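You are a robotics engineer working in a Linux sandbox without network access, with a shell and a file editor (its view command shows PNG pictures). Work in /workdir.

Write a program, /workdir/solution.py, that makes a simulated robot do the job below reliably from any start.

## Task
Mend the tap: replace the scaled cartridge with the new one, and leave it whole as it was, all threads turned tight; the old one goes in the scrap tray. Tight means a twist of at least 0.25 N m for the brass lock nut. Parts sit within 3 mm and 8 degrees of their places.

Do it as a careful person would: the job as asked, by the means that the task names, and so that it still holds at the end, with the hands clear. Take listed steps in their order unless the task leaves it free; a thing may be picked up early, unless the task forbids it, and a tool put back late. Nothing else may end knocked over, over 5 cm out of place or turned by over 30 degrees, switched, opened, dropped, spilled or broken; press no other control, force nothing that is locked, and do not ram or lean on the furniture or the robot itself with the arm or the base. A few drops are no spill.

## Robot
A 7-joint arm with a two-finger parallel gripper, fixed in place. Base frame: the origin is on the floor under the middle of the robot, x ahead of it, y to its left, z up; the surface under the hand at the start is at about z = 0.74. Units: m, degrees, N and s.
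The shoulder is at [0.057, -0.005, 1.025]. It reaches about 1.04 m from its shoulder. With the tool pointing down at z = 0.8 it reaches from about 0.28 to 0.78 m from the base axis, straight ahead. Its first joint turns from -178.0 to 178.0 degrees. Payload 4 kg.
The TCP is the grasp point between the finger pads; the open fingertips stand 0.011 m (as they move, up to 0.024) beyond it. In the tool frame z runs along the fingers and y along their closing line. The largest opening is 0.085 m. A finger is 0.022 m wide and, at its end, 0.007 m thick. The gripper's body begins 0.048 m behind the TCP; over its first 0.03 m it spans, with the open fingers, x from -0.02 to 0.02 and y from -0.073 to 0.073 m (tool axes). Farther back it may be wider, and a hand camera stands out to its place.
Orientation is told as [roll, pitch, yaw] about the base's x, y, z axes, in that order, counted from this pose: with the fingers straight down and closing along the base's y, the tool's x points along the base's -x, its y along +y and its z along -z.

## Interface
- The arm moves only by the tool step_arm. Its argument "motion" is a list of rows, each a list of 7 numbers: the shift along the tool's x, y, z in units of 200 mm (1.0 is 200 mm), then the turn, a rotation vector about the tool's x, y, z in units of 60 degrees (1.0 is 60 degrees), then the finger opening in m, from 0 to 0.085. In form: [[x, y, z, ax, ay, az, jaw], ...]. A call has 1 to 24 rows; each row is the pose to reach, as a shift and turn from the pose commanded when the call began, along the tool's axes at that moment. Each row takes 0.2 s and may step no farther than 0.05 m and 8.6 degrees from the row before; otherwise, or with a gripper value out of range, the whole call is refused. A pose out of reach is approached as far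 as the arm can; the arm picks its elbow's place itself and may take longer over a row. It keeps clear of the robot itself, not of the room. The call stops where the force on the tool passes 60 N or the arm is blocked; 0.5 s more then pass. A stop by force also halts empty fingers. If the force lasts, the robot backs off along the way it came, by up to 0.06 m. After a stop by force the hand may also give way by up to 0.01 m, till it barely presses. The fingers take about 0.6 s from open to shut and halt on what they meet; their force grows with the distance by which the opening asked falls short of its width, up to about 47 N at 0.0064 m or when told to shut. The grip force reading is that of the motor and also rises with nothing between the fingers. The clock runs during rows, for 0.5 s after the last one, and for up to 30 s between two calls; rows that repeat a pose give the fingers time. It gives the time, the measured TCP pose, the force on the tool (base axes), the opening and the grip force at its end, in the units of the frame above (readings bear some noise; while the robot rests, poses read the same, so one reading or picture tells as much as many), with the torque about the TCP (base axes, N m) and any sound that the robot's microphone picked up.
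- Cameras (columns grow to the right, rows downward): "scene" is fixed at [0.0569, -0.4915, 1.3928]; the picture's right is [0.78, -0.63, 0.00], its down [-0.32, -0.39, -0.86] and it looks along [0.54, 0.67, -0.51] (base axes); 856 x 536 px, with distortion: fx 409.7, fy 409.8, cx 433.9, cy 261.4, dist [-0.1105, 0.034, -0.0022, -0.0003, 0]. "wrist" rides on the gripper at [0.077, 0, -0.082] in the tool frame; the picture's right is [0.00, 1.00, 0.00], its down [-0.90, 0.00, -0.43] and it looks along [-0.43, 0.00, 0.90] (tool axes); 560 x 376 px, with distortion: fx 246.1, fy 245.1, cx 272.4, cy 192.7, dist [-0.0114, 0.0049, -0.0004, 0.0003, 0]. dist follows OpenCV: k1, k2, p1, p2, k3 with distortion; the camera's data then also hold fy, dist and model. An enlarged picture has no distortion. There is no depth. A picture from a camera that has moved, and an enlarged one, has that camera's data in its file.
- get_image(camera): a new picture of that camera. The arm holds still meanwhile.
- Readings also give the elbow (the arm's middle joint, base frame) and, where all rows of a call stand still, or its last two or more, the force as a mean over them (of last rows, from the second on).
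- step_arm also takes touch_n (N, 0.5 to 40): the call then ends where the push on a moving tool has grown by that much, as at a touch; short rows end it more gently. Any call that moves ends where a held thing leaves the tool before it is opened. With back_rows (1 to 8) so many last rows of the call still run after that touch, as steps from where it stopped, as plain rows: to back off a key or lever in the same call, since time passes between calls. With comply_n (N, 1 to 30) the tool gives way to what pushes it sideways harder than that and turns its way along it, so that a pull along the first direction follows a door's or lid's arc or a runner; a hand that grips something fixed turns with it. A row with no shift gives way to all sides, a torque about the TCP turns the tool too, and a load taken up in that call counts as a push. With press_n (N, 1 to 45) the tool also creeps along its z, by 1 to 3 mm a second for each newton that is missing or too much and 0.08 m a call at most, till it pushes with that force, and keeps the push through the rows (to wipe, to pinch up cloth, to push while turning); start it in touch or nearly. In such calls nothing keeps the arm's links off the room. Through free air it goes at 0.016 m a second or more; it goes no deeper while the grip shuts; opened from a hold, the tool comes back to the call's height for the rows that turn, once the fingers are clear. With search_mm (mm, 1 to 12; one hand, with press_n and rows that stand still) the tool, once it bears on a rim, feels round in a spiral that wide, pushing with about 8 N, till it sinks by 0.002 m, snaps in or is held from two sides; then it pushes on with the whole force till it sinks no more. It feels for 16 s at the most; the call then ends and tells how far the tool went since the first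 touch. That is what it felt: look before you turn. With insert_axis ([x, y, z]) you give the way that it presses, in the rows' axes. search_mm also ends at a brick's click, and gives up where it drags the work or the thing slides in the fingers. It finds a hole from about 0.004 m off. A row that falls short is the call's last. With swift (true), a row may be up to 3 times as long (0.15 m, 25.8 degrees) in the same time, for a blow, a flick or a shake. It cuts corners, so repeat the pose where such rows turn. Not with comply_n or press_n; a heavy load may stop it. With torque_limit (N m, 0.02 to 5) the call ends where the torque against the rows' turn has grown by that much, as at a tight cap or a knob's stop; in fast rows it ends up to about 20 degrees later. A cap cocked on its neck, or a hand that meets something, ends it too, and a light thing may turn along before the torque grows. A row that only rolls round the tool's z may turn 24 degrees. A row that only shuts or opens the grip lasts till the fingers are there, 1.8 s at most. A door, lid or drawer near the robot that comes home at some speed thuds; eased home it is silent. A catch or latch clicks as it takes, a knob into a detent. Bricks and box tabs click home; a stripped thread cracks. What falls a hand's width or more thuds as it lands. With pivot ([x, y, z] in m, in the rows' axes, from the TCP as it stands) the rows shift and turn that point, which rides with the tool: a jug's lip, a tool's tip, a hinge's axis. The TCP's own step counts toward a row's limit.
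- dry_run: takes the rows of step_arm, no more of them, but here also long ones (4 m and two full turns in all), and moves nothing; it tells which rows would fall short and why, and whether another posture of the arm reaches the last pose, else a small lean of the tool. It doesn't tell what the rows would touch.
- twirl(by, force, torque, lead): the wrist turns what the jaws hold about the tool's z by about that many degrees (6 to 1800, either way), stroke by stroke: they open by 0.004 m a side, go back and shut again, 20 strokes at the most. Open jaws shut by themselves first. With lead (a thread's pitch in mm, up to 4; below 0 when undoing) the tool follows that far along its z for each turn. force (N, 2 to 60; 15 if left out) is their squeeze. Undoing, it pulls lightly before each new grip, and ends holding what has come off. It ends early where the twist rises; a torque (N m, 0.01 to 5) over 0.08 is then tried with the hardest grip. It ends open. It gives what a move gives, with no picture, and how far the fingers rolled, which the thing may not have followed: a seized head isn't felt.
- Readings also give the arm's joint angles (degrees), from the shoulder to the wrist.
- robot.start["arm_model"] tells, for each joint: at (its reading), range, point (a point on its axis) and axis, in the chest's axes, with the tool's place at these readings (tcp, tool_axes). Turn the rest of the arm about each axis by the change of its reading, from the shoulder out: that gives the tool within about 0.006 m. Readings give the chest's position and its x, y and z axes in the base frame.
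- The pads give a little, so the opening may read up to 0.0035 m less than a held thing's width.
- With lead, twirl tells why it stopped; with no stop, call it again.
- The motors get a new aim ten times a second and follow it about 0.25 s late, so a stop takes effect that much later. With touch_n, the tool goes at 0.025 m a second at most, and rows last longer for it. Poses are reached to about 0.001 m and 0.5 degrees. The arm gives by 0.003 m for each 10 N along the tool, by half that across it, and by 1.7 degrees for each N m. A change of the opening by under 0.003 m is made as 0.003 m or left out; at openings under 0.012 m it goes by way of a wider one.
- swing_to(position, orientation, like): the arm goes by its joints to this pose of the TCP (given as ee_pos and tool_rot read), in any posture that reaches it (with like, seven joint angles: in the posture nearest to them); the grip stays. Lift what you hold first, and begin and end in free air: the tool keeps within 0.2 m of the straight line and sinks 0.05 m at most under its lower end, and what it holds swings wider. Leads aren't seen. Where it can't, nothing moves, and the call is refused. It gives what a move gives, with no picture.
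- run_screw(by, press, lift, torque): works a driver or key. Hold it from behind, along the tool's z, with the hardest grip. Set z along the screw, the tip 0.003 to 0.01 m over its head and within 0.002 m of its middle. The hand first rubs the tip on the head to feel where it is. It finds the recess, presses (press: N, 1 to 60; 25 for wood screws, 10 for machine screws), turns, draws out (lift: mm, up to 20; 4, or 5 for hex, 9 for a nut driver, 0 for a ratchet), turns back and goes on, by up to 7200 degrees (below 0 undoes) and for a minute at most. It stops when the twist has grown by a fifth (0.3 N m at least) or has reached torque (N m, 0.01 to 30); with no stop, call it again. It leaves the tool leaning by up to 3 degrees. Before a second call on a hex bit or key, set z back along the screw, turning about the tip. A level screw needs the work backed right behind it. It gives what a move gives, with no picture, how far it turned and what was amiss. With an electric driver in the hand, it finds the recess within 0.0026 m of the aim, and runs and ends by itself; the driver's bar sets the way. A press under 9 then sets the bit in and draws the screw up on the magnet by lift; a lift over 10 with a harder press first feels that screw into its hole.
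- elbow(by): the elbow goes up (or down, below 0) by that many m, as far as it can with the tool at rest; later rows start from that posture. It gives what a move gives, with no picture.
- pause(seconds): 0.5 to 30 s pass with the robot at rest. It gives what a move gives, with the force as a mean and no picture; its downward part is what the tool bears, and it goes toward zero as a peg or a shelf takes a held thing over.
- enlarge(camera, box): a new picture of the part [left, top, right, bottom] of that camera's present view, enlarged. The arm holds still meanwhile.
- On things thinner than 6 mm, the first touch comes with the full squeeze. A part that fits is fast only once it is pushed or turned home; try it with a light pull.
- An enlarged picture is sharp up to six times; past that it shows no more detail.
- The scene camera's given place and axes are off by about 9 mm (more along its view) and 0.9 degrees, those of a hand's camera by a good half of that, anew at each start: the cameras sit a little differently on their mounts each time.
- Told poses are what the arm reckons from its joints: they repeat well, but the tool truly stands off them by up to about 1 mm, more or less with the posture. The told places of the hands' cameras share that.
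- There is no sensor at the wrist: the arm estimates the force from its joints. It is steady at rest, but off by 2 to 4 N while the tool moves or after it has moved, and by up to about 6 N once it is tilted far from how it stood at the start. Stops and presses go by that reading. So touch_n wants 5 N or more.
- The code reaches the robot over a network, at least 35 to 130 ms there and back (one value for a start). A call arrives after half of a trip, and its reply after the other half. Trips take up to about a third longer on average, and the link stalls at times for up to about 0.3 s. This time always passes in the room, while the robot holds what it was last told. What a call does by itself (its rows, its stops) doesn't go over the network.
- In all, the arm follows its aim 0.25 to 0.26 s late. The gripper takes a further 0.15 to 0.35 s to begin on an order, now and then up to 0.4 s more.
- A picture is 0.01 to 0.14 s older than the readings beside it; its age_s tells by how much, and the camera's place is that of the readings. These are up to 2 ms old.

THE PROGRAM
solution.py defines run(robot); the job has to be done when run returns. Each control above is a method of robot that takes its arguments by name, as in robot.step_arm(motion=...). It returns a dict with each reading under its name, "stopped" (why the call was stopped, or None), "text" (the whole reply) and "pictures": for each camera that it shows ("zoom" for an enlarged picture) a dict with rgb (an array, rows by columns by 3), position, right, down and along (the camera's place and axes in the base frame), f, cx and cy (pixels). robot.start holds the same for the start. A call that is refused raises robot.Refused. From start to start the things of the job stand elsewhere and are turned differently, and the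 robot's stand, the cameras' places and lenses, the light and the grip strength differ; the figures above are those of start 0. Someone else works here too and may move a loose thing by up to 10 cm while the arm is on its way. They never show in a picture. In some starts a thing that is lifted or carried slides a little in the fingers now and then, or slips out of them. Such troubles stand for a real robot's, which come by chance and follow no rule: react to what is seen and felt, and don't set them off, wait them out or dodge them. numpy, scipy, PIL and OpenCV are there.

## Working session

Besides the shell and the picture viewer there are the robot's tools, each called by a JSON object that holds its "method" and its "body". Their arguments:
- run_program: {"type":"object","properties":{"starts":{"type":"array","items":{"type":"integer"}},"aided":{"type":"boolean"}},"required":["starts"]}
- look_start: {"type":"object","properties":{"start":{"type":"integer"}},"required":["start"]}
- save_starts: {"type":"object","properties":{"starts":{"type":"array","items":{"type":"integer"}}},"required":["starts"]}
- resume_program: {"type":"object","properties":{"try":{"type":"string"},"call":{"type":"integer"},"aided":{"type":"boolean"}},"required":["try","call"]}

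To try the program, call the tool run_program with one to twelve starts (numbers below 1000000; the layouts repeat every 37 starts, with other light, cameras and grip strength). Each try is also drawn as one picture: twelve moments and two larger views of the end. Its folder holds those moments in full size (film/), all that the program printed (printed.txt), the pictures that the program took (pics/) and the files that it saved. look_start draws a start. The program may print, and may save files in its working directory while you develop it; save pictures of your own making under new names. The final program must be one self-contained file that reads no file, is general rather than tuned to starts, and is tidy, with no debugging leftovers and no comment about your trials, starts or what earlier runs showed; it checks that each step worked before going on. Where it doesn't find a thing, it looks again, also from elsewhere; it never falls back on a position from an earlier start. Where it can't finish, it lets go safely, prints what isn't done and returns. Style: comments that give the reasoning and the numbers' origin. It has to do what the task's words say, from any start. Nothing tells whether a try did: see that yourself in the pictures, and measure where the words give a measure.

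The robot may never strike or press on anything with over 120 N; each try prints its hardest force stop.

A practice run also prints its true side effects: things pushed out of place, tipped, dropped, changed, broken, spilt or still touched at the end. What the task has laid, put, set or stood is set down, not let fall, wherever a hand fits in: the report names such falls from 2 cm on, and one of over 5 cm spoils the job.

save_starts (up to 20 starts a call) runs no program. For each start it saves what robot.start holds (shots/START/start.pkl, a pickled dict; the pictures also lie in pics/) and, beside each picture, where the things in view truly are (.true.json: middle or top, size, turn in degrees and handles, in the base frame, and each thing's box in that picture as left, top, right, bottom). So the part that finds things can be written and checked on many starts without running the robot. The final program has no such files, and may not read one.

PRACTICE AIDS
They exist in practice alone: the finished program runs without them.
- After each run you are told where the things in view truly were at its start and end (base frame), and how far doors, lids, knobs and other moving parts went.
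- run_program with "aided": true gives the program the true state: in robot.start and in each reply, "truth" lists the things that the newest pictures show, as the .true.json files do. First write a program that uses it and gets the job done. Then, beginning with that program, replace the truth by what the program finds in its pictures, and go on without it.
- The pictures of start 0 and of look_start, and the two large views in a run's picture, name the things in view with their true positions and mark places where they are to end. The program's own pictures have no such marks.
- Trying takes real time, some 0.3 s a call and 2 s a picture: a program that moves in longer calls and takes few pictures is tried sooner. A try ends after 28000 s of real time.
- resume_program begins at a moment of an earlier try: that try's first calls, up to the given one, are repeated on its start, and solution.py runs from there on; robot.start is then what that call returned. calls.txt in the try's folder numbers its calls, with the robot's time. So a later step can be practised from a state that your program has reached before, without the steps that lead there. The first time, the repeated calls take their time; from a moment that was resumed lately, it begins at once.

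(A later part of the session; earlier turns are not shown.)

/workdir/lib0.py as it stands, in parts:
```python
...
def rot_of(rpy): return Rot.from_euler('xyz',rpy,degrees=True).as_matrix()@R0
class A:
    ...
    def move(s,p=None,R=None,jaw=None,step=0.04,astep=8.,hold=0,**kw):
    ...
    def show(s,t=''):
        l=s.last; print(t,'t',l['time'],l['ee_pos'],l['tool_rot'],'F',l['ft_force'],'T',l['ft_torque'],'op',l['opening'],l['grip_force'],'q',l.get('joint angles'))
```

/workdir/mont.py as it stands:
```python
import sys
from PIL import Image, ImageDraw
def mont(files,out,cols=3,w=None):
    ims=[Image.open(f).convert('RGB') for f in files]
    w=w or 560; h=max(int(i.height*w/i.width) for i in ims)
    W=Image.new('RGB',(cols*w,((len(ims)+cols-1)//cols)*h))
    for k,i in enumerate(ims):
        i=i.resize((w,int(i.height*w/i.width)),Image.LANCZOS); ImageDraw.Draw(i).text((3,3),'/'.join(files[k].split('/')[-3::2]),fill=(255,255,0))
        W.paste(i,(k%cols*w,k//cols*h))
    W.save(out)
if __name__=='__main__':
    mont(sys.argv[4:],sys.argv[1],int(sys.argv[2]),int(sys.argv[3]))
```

View /workdir/pics/a.png

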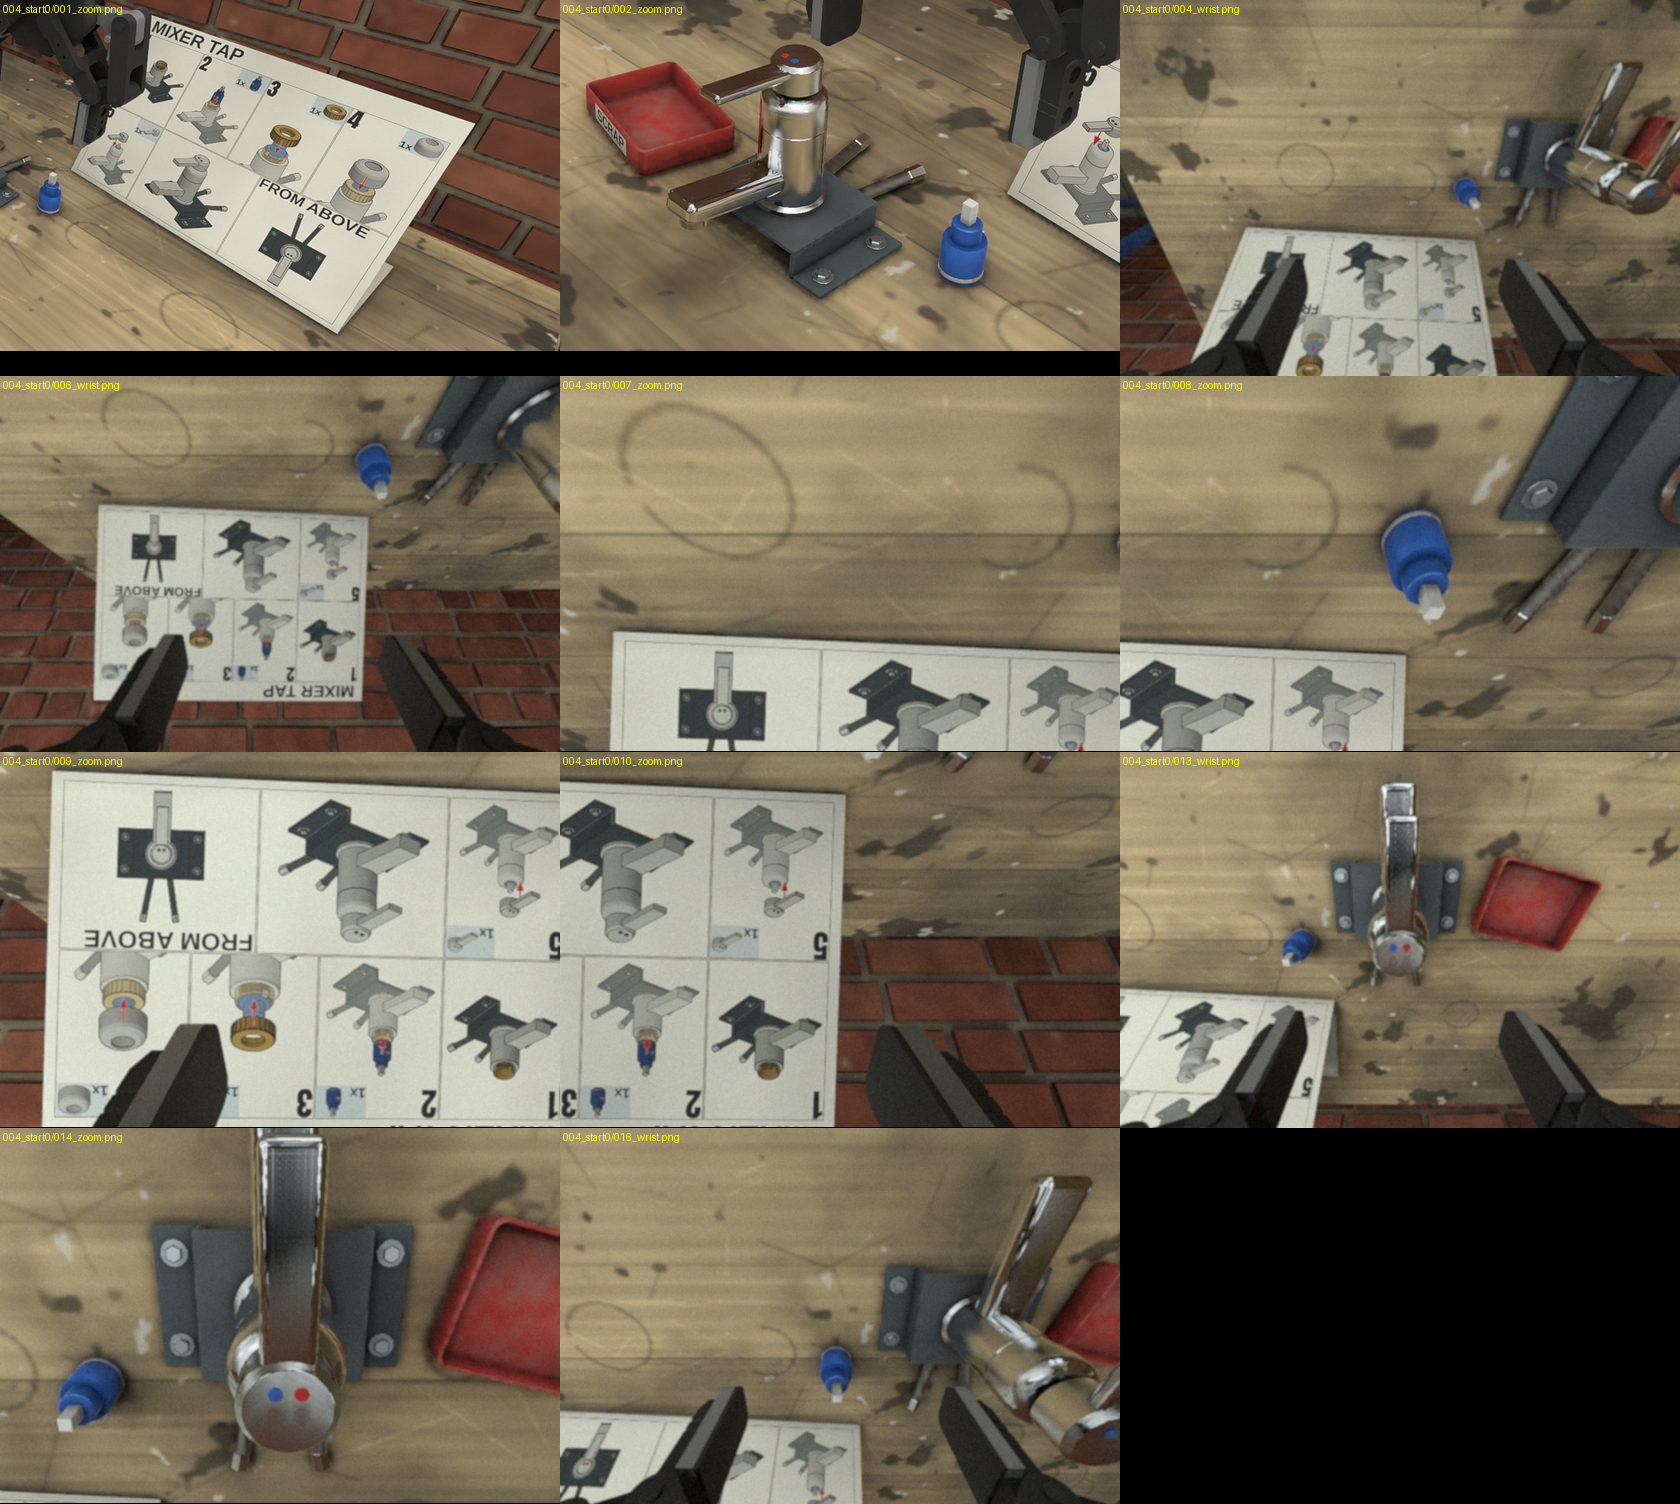

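```bash
cd /workdir; cat lib0.py > solution.py; cat >> solution.py <<'E'
def proj(c,P):
    d=np.array(P)-c['position']; z=d@c['along']
    return c['cx']+c['f']*(d@c['right'])/z, c['cy']+c['f']*(d@c['down'])/z
def zoom(robot,cam,P,half):
    c=robot.get_image(camera=cam)['pictures'][cam]; u,v=proj(c,P)
    return robot.enlarge(camera=cam,box=[int(u-half*1.49),int(v-half),int(u+half*1.49),int(v+half)])
def run(robot):
    a=A(robot)
    a.move([0.45,0.2,1.1],rot_of([0,0,0]))
    for b in ([595,215,695,305],[640,230,740,320],[670,250,770,340],[720,270,820,360],[560,270,660,360]):
        r=robot.enlarge(camera='scene',box=b)
    zoom(robot,'scene',[0.712,-0.084,0.775],25)
    zoom(robot,'scene',[0.65,0.05,0.87],30)
    a.move([0.66,-0.1,1.0],rot_of([0,0,0]))
    for yaw in (0,60,120,180,240,300):
        R=rot_of([0,0,yaw])
        a.move([0.712,-0.084,1.0],R)
        p=np.array([0.712,-0.084,0.93])+R[:,0]*0.03
        a.move(p,R); a.show()
        zoom(robot,'wrist',[0.712,-0.084,0.775],40)
        a.move([0.712,-0.084,1.0],R)
        if yaw==120: break
    a.move([0.712,-0.084,1.0],rot_of([0,0,0]))
    a.move([0.712+0.06,-0.084,0.93],rot_of([0,0,0]))
    zoom(robot,'wrist',[0.712,-0.084,0.775],40)
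E
```

```text
(no output)
```

{"method": "run_program", "body": {"starts": [0], "aided": true}}

```text
start 0: the program ran to its end; ended at 27 s after 30 calls; force stops 0; side effects: none; picture: runs/005_start0/film.png
truly, at the start (base frame, m): new cartridge middle [0.712, -0.084, 0.775], turned 90.0 degrees; chrome dome shroud middle [0.65, 0.05, 0.861], turned -90.0 degrees; chrome mixer lever middle [0.613, 0.05, 0.897], turned -90.0 degrees; scrap tray top [0.655, 0.228, 0.744], turned -104.0 degrees
truly, at the end (base frame, m): new cartridge middle [0.712, -0.084, 0.775], turned 90.0 degrees; chrome dome shroud middle [0.65, 0.05, 0.861], turned -90.0 degrees; chrome mixer lever middle [0.613, 0.05, 0.897], turned -90.0 degrees; scrap tray top [0.655, 0.228, 0.744], turned -104.0 degrees; mixer tap leaflet middle [0.903, -0.266, 0.873], turned -94.0 degrees; scrap tray middle [0.655, 0.228, 0.755], turned -104.0 degrees
 t 12.0 [0.682, -0.0846, 0.9306] [0.0, -0.1, 0.1] F [-0.7, 2.5, 0.1] T [-0.29, -0.07, 0.08] op 0.0852 0.1 q [13.7, 58.1, 63.0, 53.2, -49.2, 90.4, -148.2]
 t 16.4 [0.697, -0.1104, 0.9307] [0.2, -0.2, 59.9] F [-2.4, 5.7, -1.0] T [-0.67, -0.34, -0.05] op 0.0852 0.1 q [6.9, 58.5, 54.9, 45.7, -44.5, 90.9, -91.2]
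 t 20.9 [0.7271, -0.1108, 0.9307] [-0.2, -0.2, 119.9] F [1.2, 2.4, 0.2] T [-0.28, 0.12, -0.03] op 0.0852 0.5 q [1.2, 62.1, 48.1, 31.9, -41.7, 95.0, -38.1]
```

```bash
cd /workdir; python3 mont.py pics/a.png 3 600 $(ls runs/005_start0/pics/*zoom.png)
```

```text
(no output)
```

View /workdir/pics/a.png

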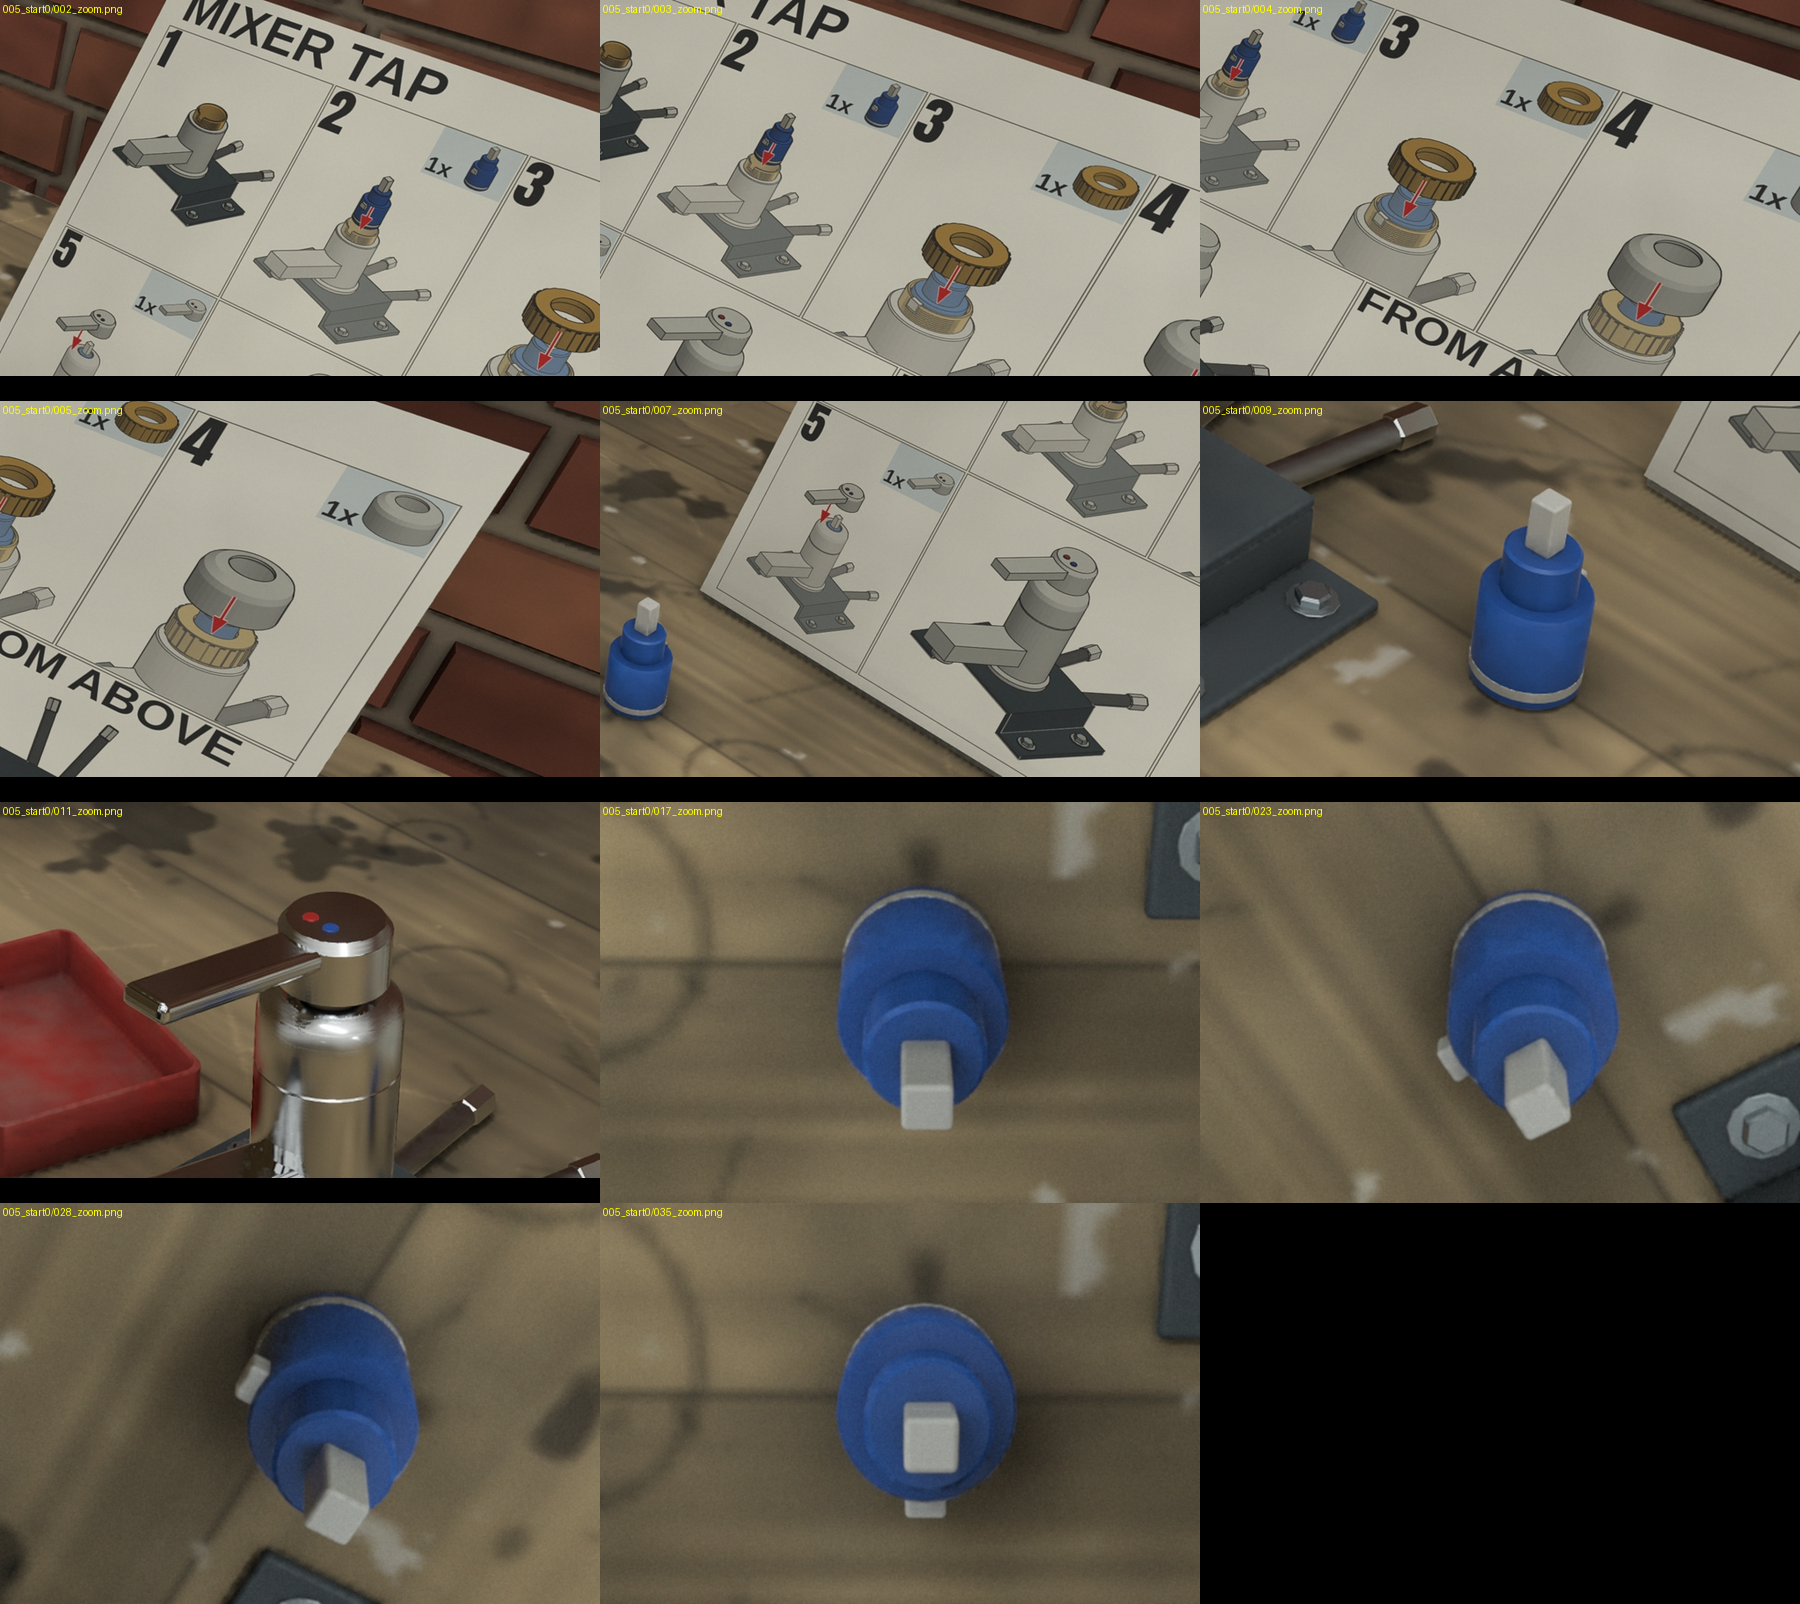

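```bash
cd /workdir; cat >> lib0.py <<'E'
def proj(c,P):
    d=np.array(P)-c['position']; z=d@c['along']
    return c['cx']+c['f']*(d@c['right'])/z, c['cy']+c['f']*(d@c['down'])/z
def zoom(robot,cam,P,half):
    r=robot.get_image(camera=cam); c=r['pictures'][cam]; u,v=proj(c,P)
    H,W=c['rgb'].shape[:2]
    r=robot.enlarge(camera=cam,box=[max(0,int(u-half*1.49)),max(0,int(v-half)),min(W,int(u+half*1.49)),min(H,int(v+half))])
    return r
def tr(r):
    for t in r.get('truth',[]): print('   T',{k:v for k,v in t.items() if k!='box'})
def ex(r):
    keys=('time','ee_pos','tool_rot','ft_','opening','grip_force','joint angles','elbow','chest','joints allow')
    t=[l for l in r['text'].split('\n') if not l.startswith(keys)]
    if t: print('   X',t)
E
cat lib0.py > solution.py; cat >> solution.py <<'E'
def run(robot):
    a=A(robot)
    T=np.array([0.65,0.05,0])
    Z=np.array([0,0,1.])
    a.move(T+Z*1.0,rot_of([0,0,0]))
    a.move(T+Z*0.905,jaw=0.065,step=0.02); a.show('at lever')
    a.move(jaw=0); a.show('grip'); ex(a.last)
    for i in range(1,10):
        a.move(T+Z*(0.905+0.003*i),hold=2); a.show('pull'); ex(a.last)
    a.move(T+Z*0.96); a.show()
    tr(zoom(robot,'scene',T+Z*0.91,40))
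    zoom(robot,'wrist',a.p,80)
    P=np.array([0.5,-0.15,0])
    a.move(P+Z*0.96); a.move(P+Z*0.78); a.move(P+Z*0.755,step=0.002,touch_n=6); a.show('down'); ex(a.last)
    a.move(jaw=0.065); a.show()
    a.move(P+Z*0.96)
    tr(zoom(robot,'scene',P+Z*0.75,40))
    a.move(T+Z*0.96+[0.05,0,0])
    tr(zoom(robot,'wrist',T+Z*0.88,60))
    a.move(T+Z*0.96,rot_of([0,0,90]))
    a.move(T+Z*0.867,jaw=0.08,step=0.02); a.show('at shroud')
    a.move(jaw=0); a.show('grip'); ex(a.last)
    for i in range(1,5):
        a.move(T+Z*(0.867+0.002*i),hold=2); a.show('pull'); ex(a.last)
    tr(zoom(robot,'scene',T+Z*0.87,40))
E
```

```text
(no output)
```

{"method": "run_program", "body": {"starts": [0], "aided": true}}

```text
start 0: the program ran to its end; ended at 41 s after 36 calls; force stops 0; side effects: tap shroud is still touched; picture: runs/006_start0/film.png
truly, at the start (base frame, m): new cartridge middle [0.712, -0.084, 0.775], turned 90.0 degrees; chrome dome shroud middle [0.65, 0.05, 0.861], turned -90.0 degrees; chrome mixer lever middle [0.613, 0.05, 0.897], turned -90.0 degrees; scrap tray top [0.655, 0.228, 0.744], turned -104.0 degrees
truly, at the end (base frame, m): new cartridge middle [0.712, -0.084, 0.775], turned 90.0 degrees; brass lock nut middle [0.65, 0.05, 0.856], turned -90.0 degrees; chrome dome shroud middle [0.65, 0.05, 0.87], turned -90.0 degrees; chrome mixer lever middle [0.463, -0.151, 0.756], turned -90.0 degrees; scaled cartridge middle [0.648, 0.05, 0.86], turned -90.0 degrees; scrap tray top [0.655, 0.228, 0.744], turned -104.0 degrees; scrap tray middle [0.655, 0.228, 0.755], turned -104.0 degrees; mixer tap leaflet middle [0.903, -0.266, 0.873], turned -94.0 degrees
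0, 'tilt': 0, 'foot_top_z': [0.74, 0.77]}
   T {'name': 'mixer tap leaflet', 'centre': [0.903, -0.266, 0.873], 'size': [0.42, 0.193, 0.265], 'yaw': -94.0, 'tilt': 0, 'foot_top_z': [0.74, 1.005]}
at shroud t 34.2 [0.6497, 0.0501, 0.8662] [0.0, -0.1, 90.0] F [-0.8, 1.1, 1.3] T [0.03, -0.16, 0.13] op 0.08 0.0 q [10.1, 47.2, 11.0, 68.7, -9.0, 64.9, -88.7]
grip t 36.1 [0.6497, 0.0499, 0.867] [0.0, -0.1, 90.0] F [-0.6, 1.3, 1.3] T [-0.01, -0.13, 0.13] op 0.0548 46.7 q [10.1, 47.1, 11.0, 68.7, -9.0, 65.0, -88.8]
   X ['mean force: [-0.46, 1.06, 1.25]']
pull t 37.3 [0.6497, 0.0499, 0.867] [0.0, 0.0, 90.0] F [0.4, 1.2, -3.7] T [0.02, -0.13, 0.13] op 0.0548 46.7 q [10.2, 47.1, 11.0, 68.7, -9.0, 65.0, -88.8]
   X ['mean force: [0.5, 1.27, -3.02]']
pull t 38.5 [0.6497, 0.0499, 0.867] [0.0, 0.0, 90.0] F [0.5, 1.3, -9.4] T [0.0, -0.16, 0.13] op 0.0548 46.4 q [10.2, 47.1, 11.1, 68.7, -9.0, 65.0, -88.8]
   X ['mean force: [0.77, 1.3, -8.59]']
pull t 39.7 [0.6497, 0.0499, 0.867] [0.0, 0.0, 90.0] F [0.7, 1.4, -12.8] T [0.02, -0.21, 0.13] op 0.0548 46.5 q [10.2, 47.1, 11.1, 68.7, -9.0, 65.0, -88.8]
   X ['mean force: [0.9, 1.34, -12.74]']
pull t 40.9 [0.6503, 0.0499, 0.8757] [-0.1, -0.1, 90.0] F [-1.2, 2.7, 0.5] T [-0.32, -0.09, 0.17] op 0.0548 46.8 q [10.2, 46.6, 11.1, 68.1, -8.9, 66.1, -88.8]
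   X ['mean force: [-0.96, 2.77, 0.41]', 'heard: pop']
   T {'name': 'new cartridge', 'centre': [0.712, -0.084, 0.775], 'size': [0.035, 0.038, 0.071], 'yaw': 90.0, 'tilt': 0, 'foot_top_z': [0.74, 0.811]}
   T {'name': 'brass lock nut', 'centre': [0.65, 0.05, 0.856], 'size': [0.048, 0.048, 0.017], 'yaw': -90.0, 'tilt': 0, 'foot_top_z': [0.848, 0.865]}
   T {'name': 'chrome dome shroud', 'centre': [0.65, 0.05, 0.87], 'size': [0.055, 0.055, 0.032], 'yaw': -90.0, 'tilt': 0, 'foot_top_z': [0.853, 0.886]}
   T {'name': 'chrome mixer lever', 'centre': [0.463, -0.151, 0.756], 'size': [0.042, 0.117, 0.031], 'yaw': -90.0, 'tilt': 0, 'foot_top_z': [0.74, 0.771]}
   T {'name': 'scaled cartridge', 'centre': [0.648, 0.05, 0.86], 'size': [0.035, 0.038, 0.071], 'yaw': -90.0, 'tilt': 0, 'foot_top_z': [0.825, 0.896]}
   T {'name': 'scrap tray', 'top': [0.655, 0.228, 0.744], 'size': [0.124, 0.094], 'yaw': -104.0}
   T {'name': 'scrap tray', 'centre': [0.655, 0.228, 0.755], 'size': [0.13, 0.1, 0.03], 'yaw': -104.0, 'tilt': 0, 'foot_top_z': [0.74, 0.77]}
   T {'name': 'mixer tap leaflet', 'centre': [0.903, -0.266, 0.873], 'size': [0.42, 0.193, 0.265], 'yaw': -94.0, 'tilt': 0, 'foot_top_z': [0.74, 1.005]}
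```

```bash
cd /workdir; cat runs/006_start0/printed.txt | cut -c1-190 | head -30; python3 mont.py pics/a.png 3 600 $(ls runs/006_start0/pics/*zoom.png)
```

```text
at lever t 4.6 [0.6503, 0.0497, 0.9043] [-0.1, 0.1, 0.1] F [-0.8, 3.0, 1.0] T [-0.41, 0.0, 0.09] op 0.0652 0.1 q [17.9, 46.6, 27.7, 65.9, -20.7, 72.3, -171.3]
grip t 6.3 [0.6503, 0.0502, 0.9049] [0.0, 0.1, 0.1] F [0.1, 5.9, -0.4] T [-0.36, 0.12, 0.04] op 0.042 46.6 q [17.8, 46.5, 27.7, 65.9, -20.7, 72.4, -171.3]
   X ['mean force: [-0.26, 4.75, -0.1]']
pull t 7.4 [0.6503, 0.0502, 0.9049] [0.0, 0.1, 0.1] F [1.4, 6.0, -5.0] T [-0.36, 0.04, 0.04] op 0.042 46.5 q [17.8, 46.5, 27.7, 65.9, -20.7, 72.4, -171.3]
   X ['mean force: [1.41, 5.9, -4.96]']
pull t 8.6 [0.6503, 0.0502, 0.9048] [0.2, 0.1, 0.1] F [2.6, 5.8, -9.3] T [-0.25, -0.05, 0.02] op 0.042 46.8 q [17.8, 46.5, 27.6, 65.9, -20.8, 72.4, -171.2]
   X ['mean force: [2.73, 5.89, -9.35]']
pull t 9.8 [0.6503, 0.0502, 0.9048] [0.2, 0.2, 0.1] F [2.1, 5.2, -15.3] T [-0.24, -0.13, 0.06] op 0.042 47.0 q [17.7, 46.5, 27.6, 65.8, -20.8, 72.5, -171.2]
   X ['mean force: [2.33, 5.11, -15.3]']
pull t 11.0 [0.6503, 0.0502, 0.9048] [0.2, 0.2, 0.1] F [5.3, 6.1, -20.2] T [-0.25, -0.11, 0.05] op 0.042 46.9 q [17.7, 46.5, 27.6, 65.8, -20.8, 72.6, -171.2]
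   X ['mean force: [5.31, 6.06, -20.09]']
pull t 12.2 [0.6503, 0.0502, 0.9049] [0.1, 0.4, 0.1] F [6.5, 6.1, -24.4] T [-0.26, -0.13, 0.05] op 0.042 47.3 q [17.7, 46.6, 27.7, 65.6, -20.8, 72.8, -171.3]
   X ['mean force: [6.63, 6.12, -24.39]']
pull t 13.3 [0.6504, 0.0502, 0.9049] [0.0, 0.6, 0.1] F [7.2, 6.2, -25.2] T [-0.25, -0.15, 0.05] op 0.042 46.8 q [17.7, 46.7, 27.7, 65.3, -20.7, 73.1, -171.3]
   X ['mean force: [7.42, 6.29, -25.43]']
pull t 14.6 [0.6508, 0.0489, 0.9267] [0.0, 0.0, 0.1] F [-0.7, 2.1, -2.5] T [-0.18, -0.12, 0.08] op 0.042 46.8 q [17.7, 45.4, 28.1, 63.7, -20.3, 75.3, -171.7]
   X ['mean force: [-0.98, 2.66, -0.87]', 'heard: pop']
pull t 15.7 [0.6507, 0.0489, 0.9291] [0.0, 0.1, 0.1] F [-1.2, 3.5, -1.5] T [-0.31, -0.09, 0.02] op 0.042 47.0 q [17.7, 45.4, 28.1, 63.4, -20.2, 75.8, -171.8]
   X ['mean force: [-1.08, 3.45, -1.51]']
pull t 16.9 [0.6507, 0.0491, 0.9318] [0.0, 0.1, 0.1] F [-1.0, 5.6, -4.9] T [-0.63, -0.08, -0.04] op 0.042 47.1 q [17.7, 45.2, 28.2, 63.2, -20.2, 76.2, -171.8]
   X ['mean force: [-0.93, 5.24, -4.42]']
 t 17.7 [0.6506, 0.0494, 0.9596] [0.0, 0.1, 0.1] F [-0.9, 1.4, 0.0] T [-0.13, -0.04, 0.11] op 0.042 46.8 q [17.5, 44.1, 28.6, 60.0, -19.8, 80.3, -172.5]
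   T {'name': 'new cartridge', 'centre': [0.712, -0.084, 0.775], 'size': [0.035, 0.038, 0.071], 'yaw': 90.0, 'tilt': 0, 'foot_top_z': [0.74, 0.811]}
   T {'name': 'brass lock nut', 'centre': [0.65, 0.05, 0.856], 'size': [0.048, 0.048, 0.017], 'yaw': -90.0, 'tilt': 0, 'foot_top_z': [0.848, 0.865]}
   T {'name': 'chrome dome shroud', 'centre': [0.65, 0.05, 0.861], 'size': [0.055, 0.055, 0.032], 'yaw': -90.0, 'tilt': 0, 'foot_top_z': [0.845, 0.878]}
   T {'name': 'chrome mixer lever', 'centre': [0.613, 0.049, 0.952], 'size': [0.042, 0.117, 0.031], 'yaw': -90.0, 'tilt': 1, 'foot_top_z': [0.936, 0.968]}
   T {'name': 'scaled cartridge', 'centre': [0.648, 0.05, 0.86], 'size': [0.035, 0.038, 0.071], 'yaw': -90.0, 'tilt': 0, 'foot_top_z': [0.825, 0.896]}
   T {'name': 'scrap tray', 'top': [0.655, 0.228, 0.744], 'size': [0.124, 0.094], 'yaw': -104.0}
   T {'name': 'scrap tray', 'centre': [0.655, 0.228, 0.755], 'size': [0.13, 0.1, 0.03], 'yaw': -104.0, 'tilt': 0, 'foot_top_z': [0.74, 0.77]}
   T {'name': 'mixer tap leaflet', 'centre': [0.903, -0.266, 0.873], 'size': [0.42, 0.193, 0.265], 'yaw': -94.0, 'tilt': 0, 'foot_top_z': [0.74, 1.005]}
```

View /workdir/pics/a.png

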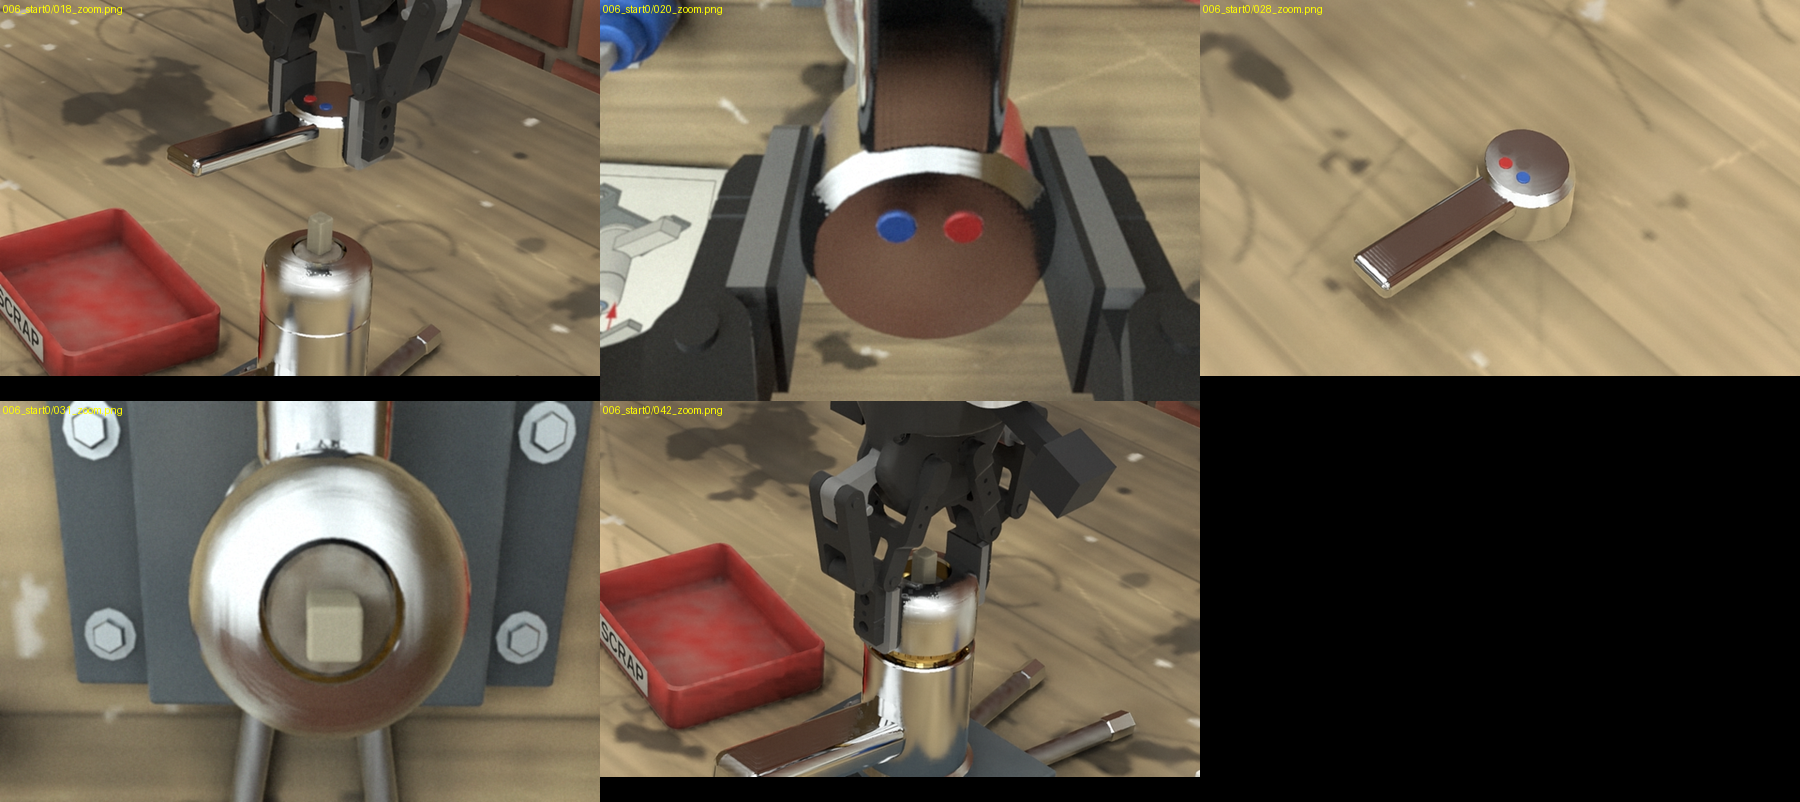

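```bash
cd /workdir; sed -i "s/^    for t in r.get('truth',\[\]): print.*/    for t in r.get('truth',[]):\n        if 'tray' not in t['name'] and 'leaf' not in t['name']: print('   T',t['name'],t['centre'],t['yaw'],t['tilt'],t['foot_top_z'])/" lib0.py
sed -i "s/keys=('time',/keys=('mean force','time',/" lib0.py
sed -i "s/,'q',l.get('joint angles'))/,'q7',l.get('joint angles')[6])/" lib0.py
cat lib0.py > solution.py; cat >> solution.py <<'E'
def run(robot):
    a=A(robot); a.jaw=0
    T=np.array([0.65,0.05,0])
    Z=np.array([0,0,1.])
    a.move(T+Z*0.96); a.show()
    zoom(robot,'wrist',a.p,80)
    P=np.array([0.5,0.2,0])
    a.move(P+Z*0.96); a.move(P+Z*0.78); a.move(P+Z*0.755,step=0.002,touch_n=6); a.show('down'); ex(a.last)
    a.move(jaw=0.08); a.show()
    a.move(P+Z*0.96)
    a.move(T+Z*0.96+[0.05,0,0],rot_of([0,0,0]))
    tr(zoom(robot,'wrist',T+Z*0.87,60))
    zoom(robot,'scene',T+Z*0.86,30)
    a.move(T+Z*0.96,rot_of([0,0,90]))
    a.move(T+Z*0.870,jaw=0.07,step=0.02); a.show('at nut')
    a.move(jaw=0); a.show('grip'); ex(a.last)
    for i in range(1,7):
        a.move(R=rot_of([0,0,90+5*i]),hold=1); a.show('turn'); ex(a.last)
    tr(zoom(robot,'scene',T+Z*0.86,30))
    for i in range(1,4):
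        a.move(R=rot_of([0,0,120+50*i]),hold=1); a.show('turn'); ex(a.last)
        tr(robot.get_image(camera='scene'))
E
```

```text
(no output)
```

{"method": "resume_program", "body": {"try": "006_start0", "call": 36, "aided": true}}

```text
start 0: the program ran to its end; ended at 77 s after 30 calls; force stops 0; side effects: tap nut is still touched; picture: runs/007_start0/film.png
truly, at the start (base frame, m): new cartridge middle [0.712, -0.084, 0.775], turned 90.0 degrees; chrome dome shroud middle [0.65, 0.05, 0.861], turned -90.0 degrees; chrome mixer lever middle [0.613, 0.05, 0.897], turned -90.0 degrees; scrap tray top [0.655, 0.228, 0.744], turned -104.0 degrees
truly, at the end (base frame, m): new cartridge middle [0.712, -0.084, 0.775], turned 90.0 degrees; brass lock nut middle [0.65, 0.05, 0.857], turned 90.0 degrees; chrome dome shroud middle [0.501, 0.201, 0.756], turned -90.0 degrees; chrome mixer lever middle [0.463, -0.151, 0.756], turned -90.0 degrees; scaled cartridge middle [0.648, 0.05, 0.86], turned -90.0 degrees; scrap tray top [0.655, 0.228, 0.744], turned -104.0 degrees; scrap tray middle [0.655, 0.228, 0.755], turned -104.0 degrees; mixer tap leaflet middle [0.903, -0.266, 0.873], turned -94.0 degrees
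.0708 0.2 q7 -88.3
grip t 63.8 [0.6499, 0.0499, 0.8708] [0.0, 0.0, 90.0] F [0.1, 3.3, 3.1] T [-0.32, 0.56, -0.01] op 0.048 46.9 q7 -88.2
turn t 64.9 [0.6499, 0.0499, 0.8708] [0.0, 0.0, 94.9] F [0.8, 3.0, 1.1] T [-0.39, 0.47, -0.1] op 0.048 46.2 q7 -84.0
turn t 65.9 [0.6499, 0.0499, 0.8708] [0.0, 0.0, 100.1] F [1.4, 3.5, 3.2] T [-0.55, 0.55, -0.07] op 0.048 46.3 q7 -79.4
turn t 66.9 [0.65, 0.0497, 0.8708] [0.0, 0.0, 105.0] F [1.2, 2.3, 3.9] T [-0.32, 0.52, 0.04] op 0.048 46.6 q7 -75.1
turn t 67.9 [0.65, 0.0497, 0.8709] [0.1, 0.0, 109.8] F [-1.5, 1.7, 1.8] T [-0.09, -0.46, 0.05] op 0.048 46.7 q7 -70.9
turn t 68.9 [0.65, 0.0498, 0.8709] [0.0, 0.0, 115.0] F [2.0, 3.9, 1.8] T [-0.46, 0.43, 0.06] op 0.048 47.3 q7 -66.4
turn t 69.8 [0.65, 0.0498, 0.8709] [0.0, 0.0, 119.9] F [2.5, 3.7, 1.6] T [-0.29, 0.28, -0.03] op 0.048 46.6 q7 -62.1
   T new cartridge [0.712, -0.084, 0.775] 90.0 0 [0.74, 0.811]
   T brass lock nut [0.65, 0.05, 0.857] -60.0 0 [0.848, 0.865]
   T chrome dome shroud [0.501, 0.201, 0.756] -90.0 0 [0.74, 0.772]
   T chrome mixer lever [0.463, -0.151, 0.756] -90.0 0 [0.74, 0.771]
   T scaled cartridge [0.648, 0.05, 0.86] -90.0 0 [0.825, 0.896]
turn t 72.2 [0.6501, 0.05, 0.8711] [0.0, 0.3, 169.9] F [0.2, 4.1, 4.4] T [-0.57, 0.04, -0.07] op 0.048 46.6 q7 -18.4
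   T new cartridge [0.712, -0.084, 0.775] 90.0 0 [0.74, 0.811]
   T brass lock nut [0.65, 0.05, 0.857] -10.0 0 [0.848, 0.865]
   T chrome dome shroud [0.501, 0.201, 0.756] -90.0 0 [0.74, 0.772]
   T chrome mixer lever [0.463, -0.151, 0.756] -90.0 0 [0.74, 0.771]
   T scaled cartridge [0.648, 0.05, 0.86] -90.0 0 [0.825, 0.896]
turn t 74.5 [0.65, 0.0501, 0.8712] [0.0, 0.3, -140.0] F [2.5, 5.3, 0.1] T [-0.41, -0.12, -0.15] op 0.048 46.9 q7 25.6
   T new cartridge [0.712, -0.084, 0.775] 90.0 0 [0.74, 0.811]
   T brass lock nut [0.65, 0.05, 0.857] 40.0 0 [0.848, 0.865]
   T chrome dome shroud [0.501, 0.201, 0.756] -90.0 0 [0.74, 0.772]
   T chrome mixer lever [0.463, -0.151, 0.756] -90.0 0 [0.74, 0.771]
   T scaled cartridge [0.648, 0.05, 0.86] -90.0 0 [0.825, 0.896]
turn t 76.8 [0.65, 0.0504, 0.8716] [0.0, 0.2, -90.1] F [3.0, 3.8, 2.6] T [-0.26, 0.29, 0.03] op 0.048 47.0 q7 69.7
   T new cartridge [0.712, -0.084, 0.775] 90.0 0 [0.74, 0.811]
   T brass lock nut [0.65, 0.05, 0.857] 90.0 0 [0.849, 0.866]
   T chrome dome shroud [0.501, 0.201, 0.756] -90.0 0 [0.74, 0.772]
   T chrome mixer lever [0.463, -0.151, 0.756] -90.0 0 [0.74, 0.771]
   T scaled cartridge [0.648, 0.05, 0.86] -90.0 0 [0.825, 0.896]
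```

```bash
cd /workdir; d=$(ls -d runs/* | tail -1); echo $d; cat $d/printed.txt | cut -c1-190 | head -30; python3 mont.py pics/a.png 2 600 $(ls $d/pics/*zoom.png)
```

```text
runs/007_start0
 t 42.4 [0.6503, 0.0496, 0.9601] [0.0, 0.0, 90.0] F [-2.1, 2.6, -1.3] T [-0.28, -0.29, 0.0] op 0.0548 46.8 q7 -89.6
STOP stopped in row 12: the force on the tool changed by as much as was asked; the commanded pose now lies on the row's line, as far along as the tool got
down t 48.9 [0.5008, 0.2003, 0.7616] [-0.1, 0.0, 89.9] F [-1.2, 1.6, 0.6] T [-0.14, 0.04, 0.1] op 0.0548 46.7 q7 -106.6
   X ["stopped in row 12: the force on the tool changed by as much as was asked; the commanded pose now lies on the row's line, as far along as the tool got"]
 t 50.1 [0.5008, 0.2003, 0.7616] [-0.1, 0.0, 89.9] F [-0.8, 2.1, 0.1] T [-0.17, 0.03, 0.09] op 0.0808 0.0 q7 -106.6
   T new cartridge [0.712, -0.084, 0.775] 90.0 0 [0.74, 0.811]
   T brass lock nut [0.65, 0.05, 0.856] -90.0 0 [0.848, 0.865]
   T chrome dome shroud [0.501, 0.201, 0.756] -90.0 0 [0.74, 0.772]
   T chrome mixer lever [0.463, -0.151, 0.756] -90.0 0 [0.74, 0.771]
   T scaled cartridge [0.648, 0.05, 0.86] -90.0 0 [0.825, 0.896]
at nut t 61.2 [0.6494, 0.0498, 0.8707] [0.1, 0.0, 90.0] F [0.4, 3.3, -0.9] T [-0.31, 0.13, 0.0] op 0.0708 0.2 q7 -88.3
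grip t 63.8 [0.6499, 0.0499, 0.8708] [0.0, 0.0, 90.0] F [0.1, 3.3, 3.1] T [-0.32, 0.56, -0.01] op 0.048 46.9 q7 -88.2
turn t 64.9 [0.6499, 0.0499, 0.8708] [0.0, 0.0, 94.9] F [0.8, 3.0, 1.1] T [-0.39, 0.47, -0.1] op 0.048 46.2 q7 -84.0
turn t 65.9 [0.6499, 0.0499, 0.8708] [0.0, 0.0, 100.1] F [1.4, 3.5, 3.2] T [-0.55, 0.55, -0.07] op 0.048 46.3 q7 -79.4
turn t 66.9 [0.65, 0.0497, 0.8708] [0.0, 0.0, 105.0] F [1.2, 2.3, 3.9] T [-0.32, 0.52, 0.04] op 0.048 46.6 q7 -75.1
turn t 67.9 [0.65, 0.0497, 0.8709] [0.1, 0.0, 109.8] F [-1.5, 1.7, 1.8] T [-0.09, -0.46, 0.05] op 0.048 46.7 q7 -70.9
turn t 68.9 [0.65, 0.0498, 0.8709] [0.0, 0.0, 115.0] F [2.0, 3.9, 1.8] T [-0.46, 0.43, 0.06] op 0.048 47.3 q7 -66.4
turn t 69.8 [0.65, 0.0498, 0.8709] [0.0, 0.0, 119.9] F [2.5, 3.7, 1.6] T [-0.29, 0.28, -0.03] op 0.048 46.6 q7 -62.1
   T new cartridge [0.712, -0.084, 0.775] 90.0 0 [0.74, 0.811]
   T brass lock nut [0.65, 0.05, 0.857] -60.0 0 [0.848, 0.865]
   T chrome dome shroud [0.501, 0.201, 0.756] -90.0 0 [0.74, 0.772]
   T chrome mixer lever [0.463, -0.151, 0.756] -90.0 0 [0.74, 0.771]
   T scaled cartridge [0.648, 0.05, 0.86] -90.0 0 [0.825, 0.896]
turn t 72.2 [0.6501, 0.05, 0.8711] [0.0, 0.3, 169.9] F [0.2, 4.1, 4.4] T [-0.57, 0.04, -0.07] op 0.048 46.6 q7 -18.4
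   T new cartridge [0.712, -0.084, 0.775] 90.0 0 [0.74, 0.811]
   T brass lock nut [0.65, 0.05, 0.857] -10.0 0 [0.848, 0.865]
   T chrome dome shroud [0.501, 0.201, 0.756] -90.0 0 [0.74, 0.772]
   T chrome mixer lever [0.463, -0.151, 0.756] -90.0 0 [0.74, 0.771]
   T scaled cartridge [0.648, 0.05, 0.86] -90.0 0 [0.825, 0.896]
turn t 74.5 [0.65, 0.0501, 0.8712] [0.0, 0.3, -140.0] F [2.5, 5.3, 0.1] T [-0.41, -0.12, -0.15] op 0.048 46.9 q7 25.6
```

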